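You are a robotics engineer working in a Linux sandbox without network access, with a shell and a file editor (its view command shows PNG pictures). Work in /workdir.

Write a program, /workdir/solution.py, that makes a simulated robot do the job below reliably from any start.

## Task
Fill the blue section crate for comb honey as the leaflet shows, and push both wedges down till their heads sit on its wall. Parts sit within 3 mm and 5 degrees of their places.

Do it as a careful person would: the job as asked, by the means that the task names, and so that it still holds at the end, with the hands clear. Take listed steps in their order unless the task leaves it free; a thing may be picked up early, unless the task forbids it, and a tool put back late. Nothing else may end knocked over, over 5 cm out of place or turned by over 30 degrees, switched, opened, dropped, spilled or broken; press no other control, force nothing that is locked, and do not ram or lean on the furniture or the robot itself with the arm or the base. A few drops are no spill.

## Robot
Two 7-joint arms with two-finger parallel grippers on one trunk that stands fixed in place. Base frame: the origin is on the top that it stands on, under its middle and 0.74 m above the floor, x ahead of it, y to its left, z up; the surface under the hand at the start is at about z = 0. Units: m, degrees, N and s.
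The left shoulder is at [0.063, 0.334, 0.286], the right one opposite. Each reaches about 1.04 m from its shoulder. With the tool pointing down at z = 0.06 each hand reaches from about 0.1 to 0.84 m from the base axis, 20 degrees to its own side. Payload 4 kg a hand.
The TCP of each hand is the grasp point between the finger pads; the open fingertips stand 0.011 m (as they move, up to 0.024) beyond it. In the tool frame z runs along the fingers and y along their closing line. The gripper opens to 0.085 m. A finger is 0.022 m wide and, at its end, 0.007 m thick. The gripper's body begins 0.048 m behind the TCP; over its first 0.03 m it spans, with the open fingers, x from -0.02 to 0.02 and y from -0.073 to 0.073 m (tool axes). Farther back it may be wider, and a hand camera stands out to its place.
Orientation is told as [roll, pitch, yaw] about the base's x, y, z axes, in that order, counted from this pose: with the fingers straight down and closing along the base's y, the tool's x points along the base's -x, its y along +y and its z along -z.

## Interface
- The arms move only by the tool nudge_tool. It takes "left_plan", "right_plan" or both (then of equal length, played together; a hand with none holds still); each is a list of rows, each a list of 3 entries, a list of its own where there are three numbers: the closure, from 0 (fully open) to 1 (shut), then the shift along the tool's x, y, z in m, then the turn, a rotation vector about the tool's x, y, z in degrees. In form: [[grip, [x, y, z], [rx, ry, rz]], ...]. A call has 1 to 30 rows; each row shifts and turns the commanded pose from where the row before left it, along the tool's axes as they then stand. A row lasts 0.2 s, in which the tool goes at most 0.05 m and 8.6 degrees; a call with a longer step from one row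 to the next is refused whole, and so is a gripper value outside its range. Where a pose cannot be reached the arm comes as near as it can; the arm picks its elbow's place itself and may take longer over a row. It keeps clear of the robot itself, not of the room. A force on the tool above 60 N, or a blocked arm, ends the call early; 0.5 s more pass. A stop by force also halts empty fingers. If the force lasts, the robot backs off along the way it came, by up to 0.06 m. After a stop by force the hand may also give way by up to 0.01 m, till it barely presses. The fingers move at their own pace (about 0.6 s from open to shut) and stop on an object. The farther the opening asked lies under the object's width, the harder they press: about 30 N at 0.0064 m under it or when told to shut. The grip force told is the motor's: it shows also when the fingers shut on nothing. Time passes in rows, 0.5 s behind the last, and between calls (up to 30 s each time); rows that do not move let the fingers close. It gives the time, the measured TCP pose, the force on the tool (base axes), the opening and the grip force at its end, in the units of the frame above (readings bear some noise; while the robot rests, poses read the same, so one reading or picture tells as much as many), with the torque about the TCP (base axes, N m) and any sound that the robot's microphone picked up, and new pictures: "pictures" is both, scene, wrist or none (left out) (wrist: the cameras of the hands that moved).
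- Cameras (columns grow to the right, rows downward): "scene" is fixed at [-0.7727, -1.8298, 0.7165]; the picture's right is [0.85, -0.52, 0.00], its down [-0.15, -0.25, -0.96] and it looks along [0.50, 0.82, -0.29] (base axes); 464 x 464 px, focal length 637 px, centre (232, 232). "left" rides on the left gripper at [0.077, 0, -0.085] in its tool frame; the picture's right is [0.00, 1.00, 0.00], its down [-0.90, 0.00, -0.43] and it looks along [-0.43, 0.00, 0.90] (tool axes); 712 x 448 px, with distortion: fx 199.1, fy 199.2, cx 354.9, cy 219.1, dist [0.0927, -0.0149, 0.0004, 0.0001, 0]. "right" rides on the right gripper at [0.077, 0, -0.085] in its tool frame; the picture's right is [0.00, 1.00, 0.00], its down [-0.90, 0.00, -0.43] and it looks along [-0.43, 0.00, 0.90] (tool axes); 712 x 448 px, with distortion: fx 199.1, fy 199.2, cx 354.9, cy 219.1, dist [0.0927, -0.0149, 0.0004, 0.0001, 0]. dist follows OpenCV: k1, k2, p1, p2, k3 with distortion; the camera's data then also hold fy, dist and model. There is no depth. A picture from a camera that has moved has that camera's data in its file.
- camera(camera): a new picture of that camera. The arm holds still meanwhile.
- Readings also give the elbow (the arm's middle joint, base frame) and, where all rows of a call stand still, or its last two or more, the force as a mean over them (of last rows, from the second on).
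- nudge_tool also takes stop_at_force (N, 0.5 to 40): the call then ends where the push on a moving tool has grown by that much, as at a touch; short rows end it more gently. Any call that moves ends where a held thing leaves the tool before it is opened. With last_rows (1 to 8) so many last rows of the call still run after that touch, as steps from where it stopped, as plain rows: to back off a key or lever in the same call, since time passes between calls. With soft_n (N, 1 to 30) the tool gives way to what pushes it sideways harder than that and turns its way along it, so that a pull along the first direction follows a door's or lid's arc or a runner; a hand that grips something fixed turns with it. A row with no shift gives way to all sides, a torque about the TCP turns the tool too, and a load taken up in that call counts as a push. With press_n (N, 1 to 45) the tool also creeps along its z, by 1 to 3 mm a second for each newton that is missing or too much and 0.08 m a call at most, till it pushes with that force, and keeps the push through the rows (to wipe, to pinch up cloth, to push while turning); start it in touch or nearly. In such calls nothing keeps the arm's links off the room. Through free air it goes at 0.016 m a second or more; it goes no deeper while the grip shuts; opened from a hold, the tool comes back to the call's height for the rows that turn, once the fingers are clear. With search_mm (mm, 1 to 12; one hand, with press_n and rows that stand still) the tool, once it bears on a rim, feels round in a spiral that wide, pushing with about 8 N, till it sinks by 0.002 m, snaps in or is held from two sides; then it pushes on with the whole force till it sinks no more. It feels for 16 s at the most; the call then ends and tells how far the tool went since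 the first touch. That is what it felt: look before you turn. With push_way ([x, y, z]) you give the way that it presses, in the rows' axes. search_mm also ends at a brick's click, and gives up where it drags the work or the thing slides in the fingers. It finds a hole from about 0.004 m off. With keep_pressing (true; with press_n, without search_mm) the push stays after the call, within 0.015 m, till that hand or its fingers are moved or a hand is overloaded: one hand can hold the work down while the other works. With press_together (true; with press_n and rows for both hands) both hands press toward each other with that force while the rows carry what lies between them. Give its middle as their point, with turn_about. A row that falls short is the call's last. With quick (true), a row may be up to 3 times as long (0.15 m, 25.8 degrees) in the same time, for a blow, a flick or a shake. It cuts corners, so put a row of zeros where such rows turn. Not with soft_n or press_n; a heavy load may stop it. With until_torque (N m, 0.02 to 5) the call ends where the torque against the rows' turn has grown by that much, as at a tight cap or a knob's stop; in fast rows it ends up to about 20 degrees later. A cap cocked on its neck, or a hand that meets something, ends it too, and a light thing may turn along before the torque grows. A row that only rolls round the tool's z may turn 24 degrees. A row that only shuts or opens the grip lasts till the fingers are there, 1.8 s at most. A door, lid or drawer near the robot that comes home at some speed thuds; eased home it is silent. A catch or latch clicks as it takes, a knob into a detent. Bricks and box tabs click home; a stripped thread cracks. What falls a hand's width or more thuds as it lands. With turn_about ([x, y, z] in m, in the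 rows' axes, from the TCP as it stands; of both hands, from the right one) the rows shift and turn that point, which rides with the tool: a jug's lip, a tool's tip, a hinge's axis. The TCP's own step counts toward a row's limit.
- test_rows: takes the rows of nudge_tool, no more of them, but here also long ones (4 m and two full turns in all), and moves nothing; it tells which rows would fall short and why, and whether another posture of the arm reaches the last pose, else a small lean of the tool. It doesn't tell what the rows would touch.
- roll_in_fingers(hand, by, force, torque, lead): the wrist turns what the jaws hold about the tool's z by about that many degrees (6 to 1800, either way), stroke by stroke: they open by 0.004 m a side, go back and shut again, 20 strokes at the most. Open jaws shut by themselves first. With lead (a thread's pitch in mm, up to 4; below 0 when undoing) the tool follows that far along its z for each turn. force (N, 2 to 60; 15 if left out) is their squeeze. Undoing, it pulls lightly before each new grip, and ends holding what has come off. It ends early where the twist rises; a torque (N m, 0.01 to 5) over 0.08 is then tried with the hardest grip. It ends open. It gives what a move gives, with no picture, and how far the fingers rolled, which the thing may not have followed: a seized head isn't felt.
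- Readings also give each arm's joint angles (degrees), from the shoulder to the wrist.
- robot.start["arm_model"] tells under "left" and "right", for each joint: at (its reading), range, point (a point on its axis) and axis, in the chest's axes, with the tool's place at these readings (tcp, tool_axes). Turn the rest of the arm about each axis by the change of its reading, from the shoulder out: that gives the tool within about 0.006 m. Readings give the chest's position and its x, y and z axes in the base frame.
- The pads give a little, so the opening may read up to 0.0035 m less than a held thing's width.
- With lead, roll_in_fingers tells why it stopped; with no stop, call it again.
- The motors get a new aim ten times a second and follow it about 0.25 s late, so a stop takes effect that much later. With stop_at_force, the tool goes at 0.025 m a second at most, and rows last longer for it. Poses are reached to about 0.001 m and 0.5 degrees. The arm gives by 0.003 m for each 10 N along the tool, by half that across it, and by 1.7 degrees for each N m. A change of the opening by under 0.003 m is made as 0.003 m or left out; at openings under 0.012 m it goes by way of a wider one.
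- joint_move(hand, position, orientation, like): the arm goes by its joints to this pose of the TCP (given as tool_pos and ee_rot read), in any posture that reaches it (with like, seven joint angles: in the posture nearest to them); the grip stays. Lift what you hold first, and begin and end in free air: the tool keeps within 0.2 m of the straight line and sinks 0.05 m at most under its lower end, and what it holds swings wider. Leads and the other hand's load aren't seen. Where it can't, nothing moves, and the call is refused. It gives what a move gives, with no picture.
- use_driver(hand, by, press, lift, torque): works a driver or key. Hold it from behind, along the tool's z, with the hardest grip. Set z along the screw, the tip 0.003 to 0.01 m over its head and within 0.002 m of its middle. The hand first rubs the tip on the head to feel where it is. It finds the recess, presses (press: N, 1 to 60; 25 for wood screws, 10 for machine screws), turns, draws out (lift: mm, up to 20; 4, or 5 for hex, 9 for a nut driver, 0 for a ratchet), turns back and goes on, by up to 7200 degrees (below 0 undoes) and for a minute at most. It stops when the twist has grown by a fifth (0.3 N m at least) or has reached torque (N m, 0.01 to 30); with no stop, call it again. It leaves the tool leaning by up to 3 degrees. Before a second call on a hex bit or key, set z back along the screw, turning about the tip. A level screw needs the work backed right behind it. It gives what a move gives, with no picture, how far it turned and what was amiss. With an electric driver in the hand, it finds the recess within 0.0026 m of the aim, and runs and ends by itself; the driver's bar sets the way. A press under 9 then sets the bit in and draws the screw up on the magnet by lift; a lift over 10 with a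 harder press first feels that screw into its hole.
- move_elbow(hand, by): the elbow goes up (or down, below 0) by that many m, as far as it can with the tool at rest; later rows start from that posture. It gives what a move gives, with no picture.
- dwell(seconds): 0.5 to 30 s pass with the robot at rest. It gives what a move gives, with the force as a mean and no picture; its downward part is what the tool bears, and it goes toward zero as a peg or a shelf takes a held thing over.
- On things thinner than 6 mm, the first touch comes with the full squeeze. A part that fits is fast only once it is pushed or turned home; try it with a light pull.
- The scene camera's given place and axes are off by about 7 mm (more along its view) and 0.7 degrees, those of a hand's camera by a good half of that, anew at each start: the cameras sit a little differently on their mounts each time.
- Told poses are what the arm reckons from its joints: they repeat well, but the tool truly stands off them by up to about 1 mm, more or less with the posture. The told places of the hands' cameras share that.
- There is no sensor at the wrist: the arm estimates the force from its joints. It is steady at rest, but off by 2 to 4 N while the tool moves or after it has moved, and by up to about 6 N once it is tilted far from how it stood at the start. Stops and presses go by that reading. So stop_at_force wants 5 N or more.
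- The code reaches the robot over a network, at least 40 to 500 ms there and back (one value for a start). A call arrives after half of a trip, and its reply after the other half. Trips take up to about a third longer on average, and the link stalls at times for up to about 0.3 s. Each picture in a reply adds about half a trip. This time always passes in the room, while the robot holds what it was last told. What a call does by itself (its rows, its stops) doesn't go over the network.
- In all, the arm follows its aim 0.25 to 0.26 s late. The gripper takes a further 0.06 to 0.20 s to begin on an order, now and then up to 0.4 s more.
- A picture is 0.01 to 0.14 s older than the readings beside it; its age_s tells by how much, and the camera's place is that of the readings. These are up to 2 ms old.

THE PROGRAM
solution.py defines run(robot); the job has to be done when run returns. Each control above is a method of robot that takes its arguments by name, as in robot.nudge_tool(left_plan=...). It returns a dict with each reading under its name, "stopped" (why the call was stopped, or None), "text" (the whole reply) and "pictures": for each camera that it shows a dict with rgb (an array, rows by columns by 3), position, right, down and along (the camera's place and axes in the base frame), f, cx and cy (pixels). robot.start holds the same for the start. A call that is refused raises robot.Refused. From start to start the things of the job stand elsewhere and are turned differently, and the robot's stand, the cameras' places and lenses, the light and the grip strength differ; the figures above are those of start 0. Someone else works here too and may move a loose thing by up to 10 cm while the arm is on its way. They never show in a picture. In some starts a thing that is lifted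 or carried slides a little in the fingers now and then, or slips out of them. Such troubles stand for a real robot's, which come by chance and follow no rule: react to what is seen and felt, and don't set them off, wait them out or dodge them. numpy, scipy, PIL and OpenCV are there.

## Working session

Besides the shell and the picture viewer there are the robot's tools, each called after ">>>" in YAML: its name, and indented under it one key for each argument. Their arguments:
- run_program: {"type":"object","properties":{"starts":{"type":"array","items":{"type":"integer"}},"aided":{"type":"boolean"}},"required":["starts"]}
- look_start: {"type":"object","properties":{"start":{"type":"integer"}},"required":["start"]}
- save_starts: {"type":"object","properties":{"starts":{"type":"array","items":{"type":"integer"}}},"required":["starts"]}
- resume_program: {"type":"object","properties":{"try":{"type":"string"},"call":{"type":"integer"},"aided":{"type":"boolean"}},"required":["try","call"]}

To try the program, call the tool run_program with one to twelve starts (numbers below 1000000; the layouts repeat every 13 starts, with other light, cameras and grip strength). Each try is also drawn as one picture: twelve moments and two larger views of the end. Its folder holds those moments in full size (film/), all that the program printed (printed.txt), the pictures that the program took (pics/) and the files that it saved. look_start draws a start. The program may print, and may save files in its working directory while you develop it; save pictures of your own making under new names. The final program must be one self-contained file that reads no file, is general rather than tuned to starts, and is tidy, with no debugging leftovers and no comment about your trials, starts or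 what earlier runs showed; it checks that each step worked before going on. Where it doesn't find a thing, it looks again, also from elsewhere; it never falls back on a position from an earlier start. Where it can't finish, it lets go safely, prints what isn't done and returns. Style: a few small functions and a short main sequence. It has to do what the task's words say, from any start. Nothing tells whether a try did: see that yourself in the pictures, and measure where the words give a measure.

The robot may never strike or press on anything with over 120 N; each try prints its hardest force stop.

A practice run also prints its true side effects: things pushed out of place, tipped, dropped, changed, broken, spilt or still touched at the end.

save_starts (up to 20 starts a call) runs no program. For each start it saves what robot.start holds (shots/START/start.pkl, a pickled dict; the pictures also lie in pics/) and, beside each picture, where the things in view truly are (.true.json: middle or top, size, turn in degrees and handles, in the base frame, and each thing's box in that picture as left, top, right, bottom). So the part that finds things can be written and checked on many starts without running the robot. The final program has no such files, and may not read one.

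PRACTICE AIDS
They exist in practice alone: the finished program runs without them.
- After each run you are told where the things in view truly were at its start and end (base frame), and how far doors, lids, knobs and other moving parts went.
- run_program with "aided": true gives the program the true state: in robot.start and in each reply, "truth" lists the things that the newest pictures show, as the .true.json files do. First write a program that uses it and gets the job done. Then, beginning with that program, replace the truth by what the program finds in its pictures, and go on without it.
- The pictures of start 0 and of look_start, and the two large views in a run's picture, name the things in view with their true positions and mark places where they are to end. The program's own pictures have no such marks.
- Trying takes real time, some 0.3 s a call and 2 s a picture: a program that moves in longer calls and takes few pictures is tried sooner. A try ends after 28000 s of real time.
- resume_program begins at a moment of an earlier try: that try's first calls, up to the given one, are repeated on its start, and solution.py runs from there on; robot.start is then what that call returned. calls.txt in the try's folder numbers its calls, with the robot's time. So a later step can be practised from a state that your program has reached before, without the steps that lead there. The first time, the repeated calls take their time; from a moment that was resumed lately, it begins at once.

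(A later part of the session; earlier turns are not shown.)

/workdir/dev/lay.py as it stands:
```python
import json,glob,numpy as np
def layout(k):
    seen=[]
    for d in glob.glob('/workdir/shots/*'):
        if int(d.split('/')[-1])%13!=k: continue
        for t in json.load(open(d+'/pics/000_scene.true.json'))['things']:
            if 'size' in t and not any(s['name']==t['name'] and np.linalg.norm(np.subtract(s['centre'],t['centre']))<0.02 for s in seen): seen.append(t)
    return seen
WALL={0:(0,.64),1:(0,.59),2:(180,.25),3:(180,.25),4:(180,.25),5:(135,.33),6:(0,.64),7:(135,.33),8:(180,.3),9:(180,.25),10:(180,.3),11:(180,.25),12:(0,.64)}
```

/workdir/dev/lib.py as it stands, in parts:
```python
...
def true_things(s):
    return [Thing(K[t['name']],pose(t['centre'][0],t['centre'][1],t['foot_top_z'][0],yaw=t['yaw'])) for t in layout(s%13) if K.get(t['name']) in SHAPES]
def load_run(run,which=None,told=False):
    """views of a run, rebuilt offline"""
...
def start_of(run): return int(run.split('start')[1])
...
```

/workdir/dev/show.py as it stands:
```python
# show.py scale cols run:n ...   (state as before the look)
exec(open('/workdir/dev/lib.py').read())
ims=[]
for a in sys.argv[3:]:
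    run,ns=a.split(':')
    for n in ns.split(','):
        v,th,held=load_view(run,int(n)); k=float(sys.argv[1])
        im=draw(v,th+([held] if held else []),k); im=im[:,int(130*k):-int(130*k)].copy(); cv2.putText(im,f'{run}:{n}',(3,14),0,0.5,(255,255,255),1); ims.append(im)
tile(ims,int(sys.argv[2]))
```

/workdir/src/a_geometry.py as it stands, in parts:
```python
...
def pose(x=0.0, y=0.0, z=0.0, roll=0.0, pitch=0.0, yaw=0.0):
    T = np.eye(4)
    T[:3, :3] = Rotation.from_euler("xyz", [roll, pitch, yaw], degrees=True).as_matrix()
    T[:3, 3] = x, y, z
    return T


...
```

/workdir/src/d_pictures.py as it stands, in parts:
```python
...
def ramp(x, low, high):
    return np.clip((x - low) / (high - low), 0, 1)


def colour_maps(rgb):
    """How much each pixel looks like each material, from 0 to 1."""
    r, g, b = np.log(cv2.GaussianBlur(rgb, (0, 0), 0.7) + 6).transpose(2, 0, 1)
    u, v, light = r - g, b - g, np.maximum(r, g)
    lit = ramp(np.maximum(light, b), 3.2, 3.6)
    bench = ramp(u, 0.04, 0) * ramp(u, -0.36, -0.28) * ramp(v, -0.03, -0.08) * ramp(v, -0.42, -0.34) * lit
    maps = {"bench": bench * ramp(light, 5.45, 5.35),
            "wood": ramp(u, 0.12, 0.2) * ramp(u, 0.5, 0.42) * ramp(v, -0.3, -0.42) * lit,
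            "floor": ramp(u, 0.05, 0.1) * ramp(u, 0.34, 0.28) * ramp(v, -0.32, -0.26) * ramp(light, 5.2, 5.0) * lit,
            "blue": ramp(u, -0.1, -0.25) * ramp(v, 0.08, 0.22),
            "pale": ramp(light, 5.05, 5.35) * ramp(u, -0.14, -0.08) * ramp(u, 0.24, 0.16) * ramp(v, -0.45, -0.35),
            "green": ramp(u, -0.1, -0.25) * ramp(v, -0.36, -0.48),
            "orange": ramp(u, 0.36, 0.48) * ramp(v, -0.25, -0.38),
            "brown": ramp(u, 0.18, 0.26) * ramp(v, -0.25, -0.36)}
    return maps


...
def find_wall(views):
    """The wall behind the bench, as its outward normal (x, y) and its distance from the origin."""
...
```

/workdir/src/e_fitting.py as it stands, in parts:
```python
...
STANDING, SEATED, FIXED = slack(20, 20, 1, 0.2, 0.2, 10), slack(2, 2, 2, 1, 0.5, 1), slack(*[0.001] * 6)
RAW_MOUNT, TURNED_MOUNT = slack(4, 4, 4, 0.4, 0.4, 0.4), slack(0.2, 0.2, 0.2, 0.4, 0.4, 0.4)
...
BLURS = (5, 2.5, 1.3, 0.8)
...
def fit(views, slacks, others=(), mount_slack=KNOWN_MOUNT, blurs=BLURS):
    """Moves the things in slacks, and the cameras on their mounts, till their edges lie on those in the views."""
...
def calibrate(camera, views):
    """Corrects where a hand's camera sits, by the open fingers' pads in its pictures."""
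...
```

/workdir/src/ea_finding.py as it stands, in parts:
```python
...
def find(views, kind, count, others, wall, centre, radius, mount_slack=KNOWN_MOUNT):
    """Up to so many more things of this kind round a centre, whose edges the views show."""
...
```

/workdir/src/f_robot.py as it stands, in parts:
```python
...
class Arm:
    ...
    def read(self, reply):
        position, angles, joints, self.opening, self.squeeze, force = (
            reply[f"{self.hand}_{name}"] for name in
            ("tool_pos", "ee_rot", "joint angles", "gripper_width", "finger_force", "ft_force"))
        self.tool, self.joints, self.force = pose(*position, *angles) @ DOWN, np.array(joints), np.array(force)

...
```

```bash
cd /workdir; python - <<'EOF'
p='src/d_pictures.py'; s=open(p).read()
s=s.replace('''    maps = {"bench": bench * ramp(light, 5.45, 5.35),''','''    level = np.percentile(np.r_[light[bench > 0.9], 0], 80)
    bright = ramp(light, np.clip(level + 0.3, 5.05, 5.47), np.clip(level + 0.55, 5.35, 5.54))
    maps = {"bench": bench * (1 - bright),''')
s=s.replace('''"pale": ramp(light, 5.05, 5.35) * ramp''','''"pale": bright * ramp''')
open(p,'w').write(s)
EOF
cat > /tmp/a.py <<'EOF'
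exec(open('/workdir/dev/lib.py').read())
old=examine
def examine(views,slacks,*a,**k):
    b=[t.pose for t in slacks]; r=old(views,slacks,*a,**k)
    print('   ',[(t.kind,p[:2,3].round(3).tolist(),t.pose[:3,3].round(3).tolist(),round(np.degrees(np.arctan2(t.pose[1,0],t.pose[0,0]))),round(float(s),2)) for t,p,s in zip(slacks,b,r)]); return r
for run in ('014_start17','014_start21'):
    vs=load_run(run); T=true_things(start_of(run)); wall=find_wall(vs); print(wall)
    vs=vs[1:]; [calibrate(c,vs) for c in {v.camera for v in vs}]; known=[]; c=np.array([0.3,0]); r=0.9
    for kind,n in (('crate',1),('section',4),('follower',1),('separator',1),('wedge rack',1)):
        known+=find(vs,kind,n,known,wall,c,r,TURNED_MOUNT)
        c,r=known[0].pose[:2,3],0.55
        fit(vs,dict.fromkeys(known,STANDING),(),TURNED_MOUNT,BLURS[1:])
EOF
OMP_NUM_THREADS=1 python /tmp/a.py
```

```text
[-1.     0.017  0.2  ]
    [('crate', [0.21, -0.338], [0.206, -0.338, 0.001], 93, 0.8)]
    [('crate', [0.21, -0.338], [0.206, -0.338, 0.0], -87, 0.42)]
    [('crate', [0.166, -0.386], [0.162, -0.387, 0.0], 3, 0.3)]
    [('crate', [0.166, -0.386], [0.161, -0.388, 0.0], -177, 0.33)]
    [('crate', [0.162, -0.29], [0.157, -0.293, 0.0], 3, 0.36)]
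    [('crate', [0.162, -0.29], [0.156, -0.291, 0.0], -177, 0.32)]
    [('crate', [0.258, -0.386], [0.259, -0.383, 0.001], 3, 0.2)]
    [('crate', [0.258, -0.386], [0.257, -0.381, 0.001], -176, 0.21)]
    [('section', [0.374, -0.55], [0.372, -0.55, 0.001], 75, 0.7)]
    [('section', [0.362, -0.286], [0.361, -0.284, 0.0], 137, 0.71)]
    [('section', [0.214, -0.562], [0.21, -0.562, 0.001], 4, 0.72)]
    [('section', [0.066, -0.478], [0.069, -0.468, -0.0], 73, 0.67)]
    [('section', [-0.026, -0.398], [-0.002, -0.383, -0.0], 31, 0.33)]
    [('section', [0.094, -0.874], [0.087, -0.879, -0.001], 93, 0.09)]
    [('section', [0.25, -0.29], [0.246, -0.289, -0.0], 93, 0.32)]
    [('follower', [0.138, -0.05], [0.132, -0.046, 0.01], 71, 0.72)]
    [('separator', [0.178, -0.066], [0.179, -0.062, 0.01], 71, 0.73)]
    [('separator', [0.266, -0.066], [0.263, -0.072, 0.01], 16, 0.23)]
    [('separator', [0.258, -0.098], [0.255, -0.104, 0.01], 180, 0.2)]
    [('separator', [0.346, -0.066], [0.362, -0.047, 0.009], 48, 0.18)]
    [('wedge rack', [0.162, -0.066], [0.169, -0.074, 0.001], 71, 0.49)]
    [('wedge rack', [0.338, -0.074], [0.338, -0.077, 0.0], 58, 0.76)]
    [('wedge rack', [0.03, -0.47], [0.032, -0.46, 0.0], 73, 0.24)]
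    [('wedge rack', [0.274, -0.85], [0.27, -0.863, -0.0], 174, 0.26)]
[-1.    0.    0.29]
    [('crate', [0.17, 0.546], [0.166, 0.546, 0.001], 86, 0.72)]
    [('crate', [0.17, 0.546], [0.166, 0.547, 0.001], -94, 0.42)]
    [('crate', [0.122, 0.502], [0.115, 0.5, 0.0], -2, 0.26)]
    [('crate', [0.122, 0.502], [0.116, 0.501, 0.0], 176, 0.28)]
    [('crate', [0.218, 0.498], [0.217, 0.499, 0.0], -1, 0.18)]
    [('crate', [0.218, 0.498], [0.21, 0.494, -0.001], 176, 0.22)]
    [('crate', [0.126, 0.598], [0.123, 0.598, 0.001], 176, 0.23)]
    [('crate', [0.126, 0.598], [0.12, 0.597, 0.002], -4, 0.23)]
    [('section', [0.326, 0.458], [0.326, 0.46, -0.0], 113, 0.75)]
    [('section', [0.254, 0.282], [0.255, 0.283, 0.0], 81, 0.74)]
    [('section', [0.014, 0.202], [0.014, 0.203, -0.0], 90, 0.71)]
    [('section', [0.01, 0.49], [0.01, 0.489, 0.001], 91, 0.72)]
    [('section', [-0.102, 0.738], [-0.104, 0.741, -0.001], 92, 0.31)]
    [('section', [-0.11, 0.77], [-0.113, 0.778, -0.0], 158, 0.27)]
    [('section', [0.146, 0.598], [0.149, 0.602, -0.0], 85, 0.35)]
    [('follower', [0.094, 0.798], [0.096, 0.802, 0.011], 90, 0.42)]
    [('follower', [0.046, 0.862], [0.046, 0.857, 0.011], 121, 0.16)]
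    [('follower', [-0.086, 0.442], [-0.073, 0.441, 0.01], 88, 0.32)]
    [('follower', [-0.098, 0.374], [-0.09, 0.37, 0.01], 76, 0.19)]
    [('separator', [0.134, 0.802], [0.137, 0.801, 0.01], 91, 0.63)]
    [('separator', [0.342, 0.694], [0.352, 0.685, 0.009], 94, 0.19)]
    [('separator', [0.246, 0.758], [0.245, 0.765, 0.01], -2, 0.12)]
    [('separator', [0.25, 0.686], [0.254, 0.679, 0.01], 4, 0.16)]
    [('wedge rack', [0.342, 0.718], [0.341, 0.719, -0.0], 90, 0.71)]
    [('wedge rack', [0.126, 0.802], [0.125, 0.8, 0.002], 91, 0.36)]
    [('wedge rack', [-0.014, 0.206], [-0.004, 0.206, 0.0], 89, 0.58)]
    [('wedge rack', [-0.018, 0.462], [-0.013, 0.465, 0.001], 92, 0.37)]
```

```bash
cd /workdir; tail -7 runs/014_start19/log.txt | cut -c1-220; grep -B14 -E 'misfit (70.2|26.5)' runs/014_start19/log.txt | cut -c1-200 | tail -32; echo; tail -12 runs/014_start22/log.txt | cut -c1-220; echo; tail -14 runs/014_start18/log.txt | cut -c1-220
```

```text
[546]   v106+ fol 0.72 at 0.2 -42.9 4.8 0.1 -0.3 0.1 moved 0.1 1.0 -0.3 0.2 -0.4 0.1 | cra 0.82 
[546] PLAN a wedge [ 0.065 -0.06 ] left effort 5.6 part [0.105 0.013 0.01 ] grasp [0.   0.   0.08] z [ 0.  0. -1.] x [0. 1. 0.] real 801
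[557]   travel right [-90.  -1.  -0. 102.  -0.  80.  -0.] off [ 2. -0.  3.  0. -0. -0.  1.]
[558]   grip 35.0 -> 35.2 0.0N
[563]   travel left [ 82.  10.  -0. 118.  -0.  52. -76.] off [ 2. -0.  3.  0. -1. -0.  1.]
[564]   v108 wed 0.36 moved 0.5 12.1 -0.1 0.0 0.0 -1.2
[564] TROUBLE the wedge isn't where it was
[278]   travel right [ 86.  23.  -0.  95.  -0.  62. -77.] off [-0.  0. -0. -0.  0.  0. -0.]
[279]   v44 sec 0.79 moved 0.5 -0.1 -0.3 0.0 0.1 0.2
[284]   feel True off 0.5 0.4 -0.1 -0.0 0.1 -0.1 F [ 1.4 -0.5  0.2]
[285]   v45 sec 0.80 moved -0.3 0.1 -0.4 0.1 0.1 0.1
[287]   feel True off -0.1 0.3 0.1 -0.1 0.1 -0.1 F [1.3 1.  0.9]
[288]   grip 40.0 -> 47.6 32.7N
[292]   feel True off 0.5 -0.2 -0.1 0.1 -0.0 -0.0 F [ 0.2  0.6 -1.7]
[298]   travel right [  69.   22.   -0.   93.    0.   65. -136.] off [ 1. -0.  1.  0. -1. -0.  1.]
[298]   grip 85.0 -> 85.2 0.0N
[302]   travel left [-16.  37.   0. 101. -38. 104. -48.] off [ 0.  0.  0.  0.  0. -0. -0.]
[304]   v46+ cra 0.80 moved -0.4 0.0 -0.1 0.0 0.0 -0.1
[304]   v46+ sec 0.26 at 49.5 39.5 125.0 -0.0 -0.7 0.3 moved 0.5 0.4 -0.1 -0.1 0.4 0.2 | cra 0.80 
[304]   v46+ sec 0.47 at 37.8 40.3 127.3 0.1 6.2 0.0 moved 13.1 -0.0 2.2 -0.2 -6.5 -0.1 | cra 0.80 
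[304]   v46+ sec 0.76 at 36.0 40.9 116.4 0.4 6.6 0.0 moved 15.2 -0.2 -9.0 -0.5 -6.9 -0.1 | cra 0.80 
[304]   misfit 26.5: -21.5 0.9 -8.6 0.4 6.6 0.0
--
[362]   travel right [  52.   30.    0.   81.  -13.   71. -115.] off [ 1. -0.  2.  0. -1.  0.  1.]
[363]   grip 85.0 -> 85.2 0.1N
[367]   travel left [-31.  39.  -0.  94. -19.  97.  75.] off [-1.  0. -1.  0.  0. -0. -1.]
[368]   v62+ cra 0.71 moved -0.2 -0.1 -0.1 0.0 -0.0 0.0
[368]   v62+ sec 0.22 at 51.4 -32.2 125.0 7.8 -0.6 0.2 moved -0.3 -0.2 -0.1 -0.0 -0.3 -0.0 | cra 0.71 
[368]   v62+ sec 0.23 at 51.2 -32.6 125.5 7.9 -1.1 0.2 moved -0.8 -0.2 0.5 0.1 -0.7 0.0 | cra 0.72 
[368]   v62+ sec 0.24 at 39.1 -31.2 118.3 7.9 6.7 0.7 moved -12.9 -0.1 -6.9 0.1 7.0 -0.1 | cra 0.74 
[368]   v62+ sec 0.24 at 37.7 -31.3 116.6 7.8 7.2 0.7 moved -14.3 -0.1 -5.5 -0.0 7.5 -0.1 | cra 0.75 
[368]   v62+ sec 0.22 at 38.1 -31.4 115.4 7.5 7.7 0.8 moved -13.8 0.2 0.0 -0.3 8.0 0.0 | cra 0.74 
[368]   v62+ sec 0.25 at 25.5 -30.2 116.5 7.7 13.0 1.0 moved -12.2 0.3 -2.6 -0.0 5.3 -0.1 | cra 0.78 
[368]   v62+ sec 0.26 at 26.3 -32.0 116.6 7.4 12.6 1.4 moved -12.4 0.1 4.5 -0.4 4.9 0.3 | cra 0.78 
[368]   v62+ sec 0.21 at 56.0 -32.7 122.2 8.0 -0.6 0.5 moved -10.0 -0.4 -5.8 0.2 7.7 0.2 | cra 0.71 
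[368]   v62+ sec 0.22 at 51.0 -31.7 111.0 7.4 -1.5 0.2 moved -15.4 -0.2 -8.9 -0.4 6.8 0.0 | cra 0.73 
[368]   v62+ sec 0.76 at 3.8 -29.5 104.9 7.4 27.2 2.2 moved -12.5 0.1 -13.8 -0.2 9.6 0.1 | cra 0.79 
[368]   misfit 70.2: -47.2 -0.9 -20.7 -0.5 27.3 0.3

[533]   v94+ fol 0.78 at 3.0 -53.9 124.8 -0.1 0.1 -0.1 moved 0.7 -0.0 -5.3 0.1 -0.0 0.1 | cra 0.53 
[533]   v94+ fol 0.78 at 3.1 -53.6 124.8 -0.2 0.1 0.0 moved 0.7 -0.0 -5.3 0.0 -0.0 0.1 | cra 0.70 
[533]   misfit 2.1: -0.8 -0.4 -1.3 -0.2 0.1 -0.6
[535]   feel True off 0.0 0.9 -0.7 -0.1 -0.3 0.1 F [-0.8  0.4 -1.2]
[536]   v96+ cra 0.67 moved -0.0 0.3 0.0 -0.0 -0.0 -0.3
[536]   v96+ fol 0.75 at 4.4 -53.6 129.7 -0.0 -0.3 0.6 moved 0.3 -0.1 -1.0 -0.1 0.0 0.1 | cra 0.61 
[536]   v96+ fol 0.77 at 5.1 -53.6 126.6 0.0 -0.3 0.4 moved 1.2 -0.1 -4.0 -0.1 0.0 0.1 | cra 0.64 
[536]   v96+ fol 0.77 at 5.0 -53.6 126.6 0.0 -0.3 0.4 moved 1.1 -0.1 -4.0 -0.1 0.0 0.1 | cra 0.64 
[536]   misfit 2.2: 1.4 0.4 -0.3 -0.0 -0.3 0.6
[539]   feel True off -0.2 -0.2 -0.2 -0.1 0.4 -0.0 F [-0.6  0.6 -1.5]
[540]   v98+ cra 0.43 moved 0.2 0.1 0.0 -0.0 -0.0 -0.2
[540] TROUBLE the crate isn't where it was

[421]   v88+ sec 0.68 at -50.8 -31.7 125.3 8.1 -0.1 -0.1 moved 0.3 -0.3 -1.4 -0.0 -0.2 -0.2 | cra 0.76 
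[421]   misfit 6.8: 6.7 -0.4 0.0 0.1 -0.1 -0.1
[423]   feel True off 0.4 0.3 -0.4 -0.1 -0.1 0.1 F [ 0.9 -1.  -1.5]
[424]   v90+ cra 0.70 moved -4.2 -0.9 -0.3 0.1 -0.1 -0.1
[424]   v90+ sec 0.70 at -52.4 -31.0 126.0 8.0 -0.1 -0.3 moved -0.1 -0.1 -0.3 -0.0 -0.0 -0.1 | cra 0.68 
[424]   v90+ sec 0.70 at -52.3 -29.5 124.7 8.0 0.3 0.2 moved -0.6 -0.1 -1.4 0.0 0.1 -0.0 | cra 0.70 
[424]   v90+ sec 0.70 at -52.3 -29.6 124.7 8.0 0.3 0.2 moved -0.6 -0.1 -1.4 0.0 0.1 -0.0 | cra 0.70 
[424]   misfit 5.2: 5.1 0.5 0.5 0.0 -0.1 -0.3
[426]   feel True off -0.8 0.2 -0.1 -0.0 -0.1 -0.2 F [ 0.4 -0.5 -1.7]
[427]   v92+ cra 0.78 moved 4.4 1.2 -0.5 0.0 -0.1 0.1
[427]   v92+ sec 0.71 at -62.4 -31.5 125.3 8.0 -0.1 0.2 moved -0.5 0.1 -0.3 -0.1 0.0 0.1 | cra 0.77 
[427]   v92+ sec 0.71 at -62.4 -31.4 125.2 8.0 -0.0 0.2 moved -1.3 0.1 -0.8 -0.1 0.1 0.1 | cra 0.77 
[427]   v92+ sec 0.71 at -62.4 -31.5 125.3 8.0 -0.0 0.2 moved -1.3 0.1 -0.8 -0.1 0.1 0.1 | cra 0.77 
[427]   misfit 5.2: -4.9 -0.1 -0.1 -0.0 -0.1 0.2
```

```bash
cd /workdir; OMP_NUM_THREADS=1 python dev/show.py 1.5 2 014_start22:98,99 014_start19:108 014_start18:90
```

```text
(no output)
```

View /tmp/m.png

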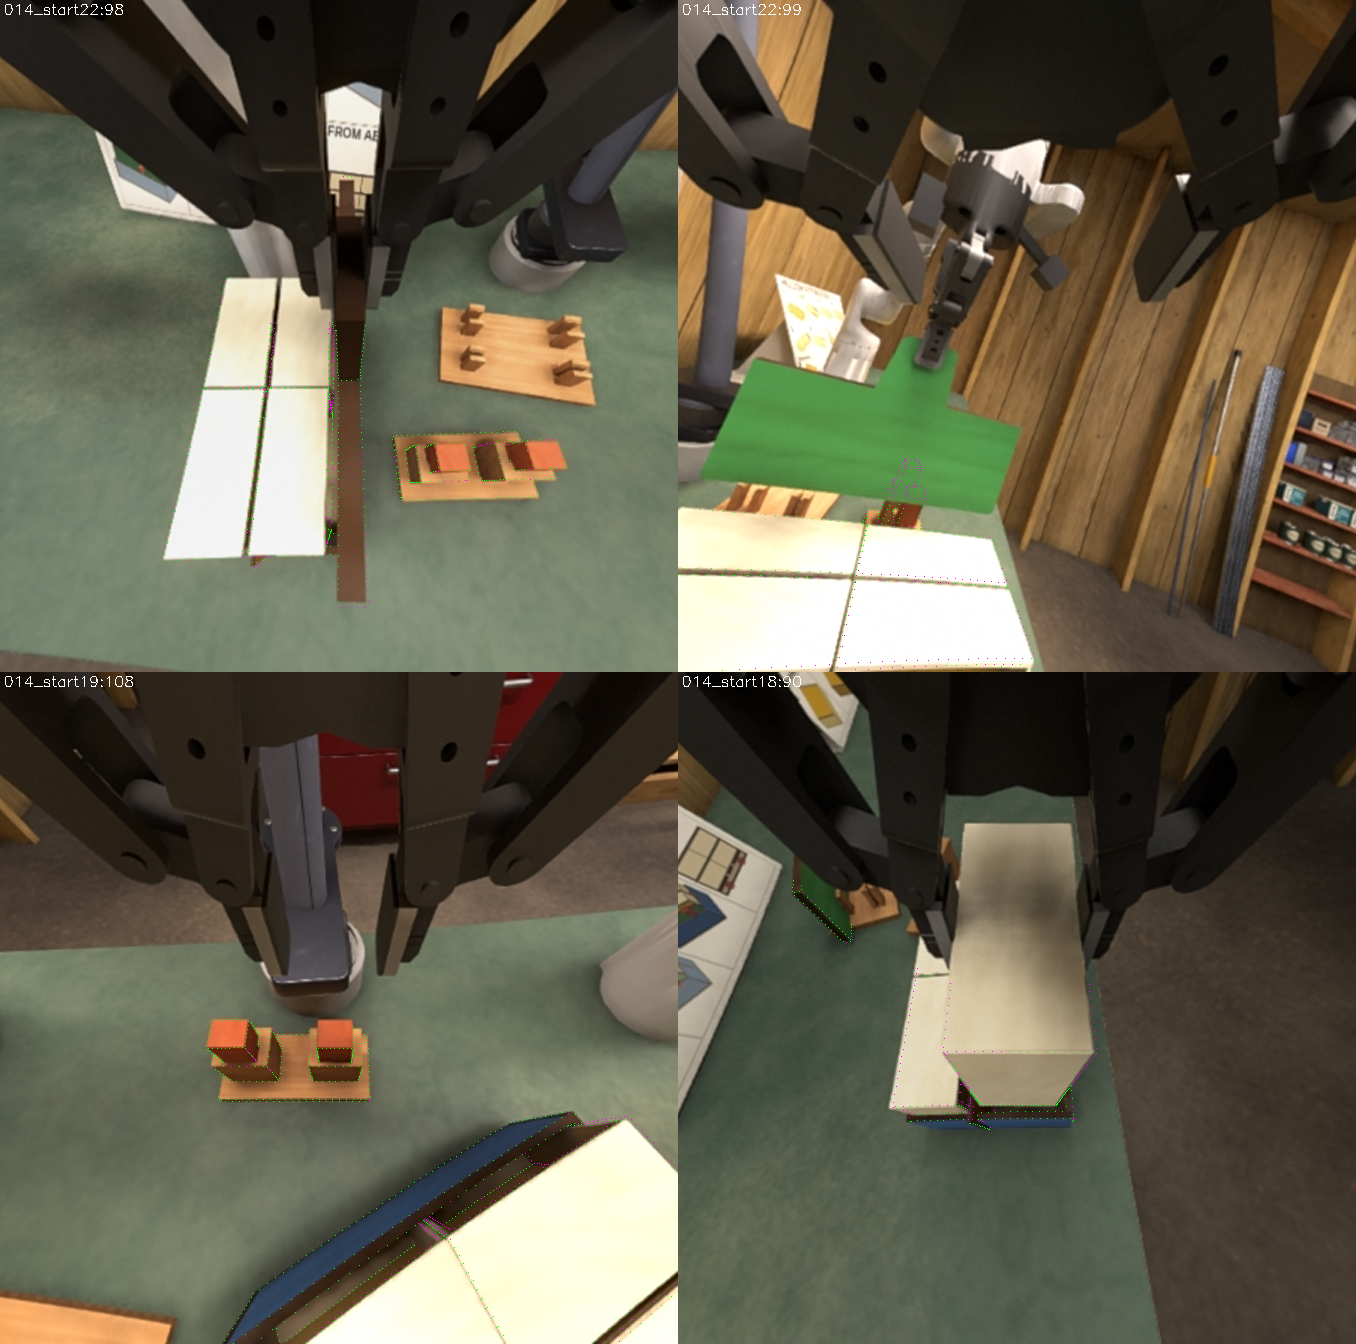

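```bash
cd /workdir; for s in 13 15 16 23 24; do tail -22 runs/014_start$s/log.txt | grep -E 'feel False|feel True|wed ' | cut -c1-130 | tail -6; echo; done; grep -hE '^\[[0-9]+\] +v[0-9+]+ (sec|sep|fol|wed).* at .*moved' runs/014_start{13,15,16,23,24}/log.txt | wc -l; for s in 13 15 16 23 24; do grep -B1 PLAN runs/014_start$s/log.txt | grep ' at ' | cut -c1-62; done | awk '{print $3,$4,$6,$7,$8,$9,$10,$11}' | sort | column -c 200
```

```text
[682]   feel True off -0.3 -0.5 0.1 -0.1 -0.0 -0.1 F [1.  0.  0.2]
[686]   feel True off -0.3 0.0 -7.4 -0.0 0.1 0.3 F [-1.9 -0.4 21.7]
[688]   v135 wed 0.77 at -64.4 -58.2 23.0 0.3 0.0 0.4 moved 0.5 1.1 0.0 0.3 0.0 0.4 | cra 0.76 
[712]   feel True off -0.4 0.3 -0.0 -0.1 0.1 0.1 F [ 0.7 -0.1 -0.3]
[716]   feel True off 0.0 0.2 -7.2 0.2 0.0 -0.3 F [ 0.   3.9 10. ]
[718]   v137 wed 0.76 at 64.9 -58.4 22.7 0.4 0.1 0.2 moved -0.1 0.9 -0.4 0.5 0.1 0.2 | cra 0.76 

[870]   feel True off -0.1 0.3 -1.1 -0.0 0.3 0.0 F [-1.4  0.9 -0.1]
[874]   feel True off 0.7 -0.2 -7.8 0.1 0.3 -0.1 F [-4.9  1.4 21.1]
[876]   v149 wed 0.79 at -65.3 -58.3 22.2 0.4 0.1 0.2 moved -0.2 0.9 -0.7 0.3 0.1 0.2 | cra 0.81 
[886]   feel True off 0.0 0.1 0.0 0.3 -0.2 -0.1 F [-1.4  0.2  0.4]
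[889]   feel True off 0.1 -0.2 -8.0 0.1 0.2 0.0 F [-2.5 -2.3 21.4]
[892]   v151 wed 0.77 at 64.8 -58.3 21.9 0.4 -0.0 0.2 moved -0.2 0.9 -1.0 0.3 -0.0 0.2 | cra 0.82 

[657]   feel True off 0.1 -0.0 0.5 0.3 -0.4 -0.0 F [-0.3 -1.4  0.2]
[661]   feel True off 0.2 -0.5 -7.0 -0.4 0.6 0.1 F [ 0.6 -0.6 15.9]
[663]   v133 wed 0.79 at -65.6 -58.6 22.3 0.1 0.1 0.0 moved -0.5 0.7 -0.7 0.0 0.0 0.0 | cra 0.83 
[682]   feel True off 0.6 -0.1 0.5 0.1 -0.1 0.1 F [-1.9  1.5 -0.3]
[686]   feel True off 0.7 -0.7 -7.5 -0.2 0.2 -0.3 F [-1.4  2.5  7. ]
[688]   v135 wed 0.75 at 64.6 -58.7 22.7 -0.1 0.0 0.1 moved -0.4 0.7 -0.4 -0.1 0.0 0.1 | cra 0.79 

[716]   feel True off -0.7 0.0 0.6 0.1 -0.2 0.4 F [ 1.1 -1.1  0.5]
[720]   feel True off 0.2 0.2 -7.9 -0.1 0.3 0.1 F [-1.9 -2.2 15.7]
[722]   v135 wed 0.79 at -65.4 -58.3 22.1 -0.1 -0.0 -0.1 moved -0.4 1.0 -0.7 -0.2 -0.0 -0.1 | cra 0.82 
[729]   feel True off 0.4 -0.5 0.2 -0.0 -0.2 -0.0 F [ 0.9 -0.5 -0.4]
[732]   feel True off 1.0 -0.3 -7.6 -0.2 0.3 0.1 F [-0.1 -4.  22.3]
[734]   v137 wed 0.75 at 64.9 -58.1 22.3 -0.2 0.0 -0.1 moved -0.1 1.1 -0.5 -0.3 0.0 -0.1 | cra 0.82 

[641]   feel True off 0.0 -0.3 1.0 -0.1 -0.1 -0.3 F [1.2 1.5 1.6]
[644]   feel True off 0.8 -1.0 -7.7 0.5 0.0 0.3 F [-2.4 -3.9 12.1]
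[646]   v135 wed 0.71 at -65.2 -58.0 23.0 0.3 0.0 0.1 moved -0.2 1.2 -0.1 0.2 -0.0 0.1 | cra 0.81 
[654]   feel True off -0.5 -0.1 -0.1 -0.0 0.1 0.1 F [0.3 1.  2.8]
[658]   feel True off -0.2 -0.4 -7.9 0.2 -0.0 0.1 F [-0.3 -3.5 12.9]
[660]   v137 wed 0.71 at 64.5 -57.8 22.5 0.5 0.1 0.4 moved -0.4 1.4 -0.5 0.5 0.1 0.4 | cra 0.76 

827bash: column: command not found
```

```bash
cd /workdir; for s in 13 15 16 19 22 23 24; do grep -B1 PLAN runs/014_start$s/log.txt | grep ' at ' | cut -c1-70; done | awk '{print $3,$4,$6,$7,$8,$9,$10,$11}' | sort | paste - - - ; grep -h 'grip' runs/014_*/log.txt | awk '$6+0>5{print $3,$5}' | sort | awk '{a[$1]=a[$1]" "$2} END{for(k in a)print k,a[k]}'; grep -h -i 'left the' runs/013_*/log.txt | cut -c1-250
```

```text
fol 0.72 0.2 -42.9 4.8 0.1 -0.3 0.1	fol 0.75 0.4 -43.0 4.8 0.2 -0.1 -0.1	fol 0.76 0.4 -42.6 5.0 0.3 -0.1 0.0
fol 0.77 0.1 -43.5 4.8 0.2 -0.2 0.1	fol 0.78 -0.5 -42.6 4.6 0.7 0.2 0.4	fol 0.80 0.4 -43.5 4.7 0.2 0.1 -0.0
sec 0.66 -55.1 -10.0 4.4 2.5 0.1 0.1	sec 0.66 53.5 37.5 4.5 0.1 -0.3 0.0	sec 0.69 -54.5 35.7 4.6 -0.4 -0.2 0.1
sec 0.70 -53.7 38.1 4.7 1.2 -0.3 0.3	sec 0.70 55.1 -11.2 4.2 2.1 -0.1 0.2	sec 0.72 53.9 -15.1 3.9 -0.3 0.1 -0.2
sec 0.72 54.2 37.9 4.9 0.6 0.1 -0.1	sec 0.74 54.4 36.9 4.7 0.2 0.3 -0.5	sec 0.76 -54.3 -9.3 4.3 3.1 -0.3 -0.1
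sec 0.76 54.2 37.8 4.5 0.6 -0.3 -0.1	sec 0.76 55.0 36.5 4.3 -0.2 0.1 -0.2	sec 0.77 -54.5 38.5 4.7 0.7 -0.2 -0.2
sec 0.77 54.1 37.6 4.3 0.6 0.0 -0.6	sec 0.77 54.9 -14.7 4.5 -0.2 -0.2 0.1	sec 0.78 -55.6 -15.5 4.6 -0.2 0.3 0.2
sec 0.79 -54.7 36.7 4.5 -0.3 0.3 -0.2	sec 0.79 53.6 -11.5 4.5 1.7 -0.1 -0.3	sec 0.79 54.3 -16.6 4.3 -0.3 -0.0 0.0
sec 0.79 54.4 -15.9 4.4 -0.2 -0.4 0.6	sec 0.80 -54.0 37.8 4.4 0.5 -0.3 -0.6	sec 0.80 -54.5 -15.2 4.3 -0.1 -0.0 -0.1
sec 0.80 -54.9 -15.0 4.4 0.0 -0.0 0.1	sec 0.81 -54.4 -15.2 4.5 -0.1 0.1 -0.1	sec 0.81 -54.6 36.6 4.1 0.1 0.3 0.3
sec 0.81 -55.0 37.5 4.3 0.4 0.1 0.0	sec 0.81 53.3 -14.9 4.7 0.1 -0.2 -0.0	sec 0.81 53.3 37.3 4.2 0.4 -0.2 0.0
sec 0.82 -54.6 -15.7 4.1 -0.1 -0.2 -0.3	sep 0.71 -0.4 11.2 13.9 0.1 0.2 -0.1	sep 0.71 0.3 11.0 14.1 0.3 -0.1 -0.1
sep 0.72 -0.1 10.6 13.9 -0.2 -0.1 0.1	sep 0.74 0.2 10.9 14.1 0.2 0.0 0.1	sep 0.75 -0.9 11.7 14.0 0.6 0.1 0.0
sep 0.77 -0.5 10.5 14.0 -0.1 0.1 0.1	sep 0.77 1.7 10.4 13.7 0.1 -0.6 0.2	wed 0.74 64.4 -58.0 22.5 0.5 -0.1 -0.2
wed 0.75 65.1 -59.7 22.7 -0.3 0.2 -0.2	wed 0.76 -65.4 -58.8 22.6 0.2 0.0 0.1	wed 0.77 -65.5 -58.8 22.7 0.1 0.1 0.1
wed 0.79 65.0 -58.5 23.0 -0.3 0.0 0.1		
-5.0  2.8 2.8 2.8 2.9 2.9 2.9 2.9 2.9
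16.0  24.0 24.0 24.0 24.0 24.0 24.0 24.0 24.1 24.1
40.0  47.5 47.5 47.5 47.5 47.5 47.5 47.5 47.6 47.6 47.6 47.6 47.6 47.6 47.6 47.6 47.7 47.7 47.7 47.7 47.7 47.7 47.7 47.7 47.7 48.0 48.0 48.0 48.0 48.0 48.0 48.0 48.0
2.0  10.0 10.0 10.0 10.1 9.9 9.9 9.9
0.0  0.0 0.0 0.0 0.0 0.0 0.0 0.0 0.0 0.0 0.0
12.0  19.8
[471]   STOP right stopped (right hand): the held thing left the tool; the commanded pose is now the measured one tool [ 0.305 -0.429  0.278] F [-0.9  0.  -0.3] w 0.0027
[471]   TEXT stopped (right hand): the held thing left the tool; the commanded pose is now the measured one
[471] TROUBLE the right arm stopped short: stopped (right hand): the held thing left the tool; the commanded pose is now the measured one
[372]   STOP right stopped (right hand): the held thing left the tool; the commanded pose is now the measured one tool [ 0.093 -0.159  0.379] F [-3.3 -0.4  1.5] w 0.04
[372]   TEXT stopped (right hand): the held thing left the tool; the commanded pose is now the measured one
[372] TROUBLE the right arm stopped short: stopped (right hand): the held thing left the tool; the commanded pose is now the measured one
```

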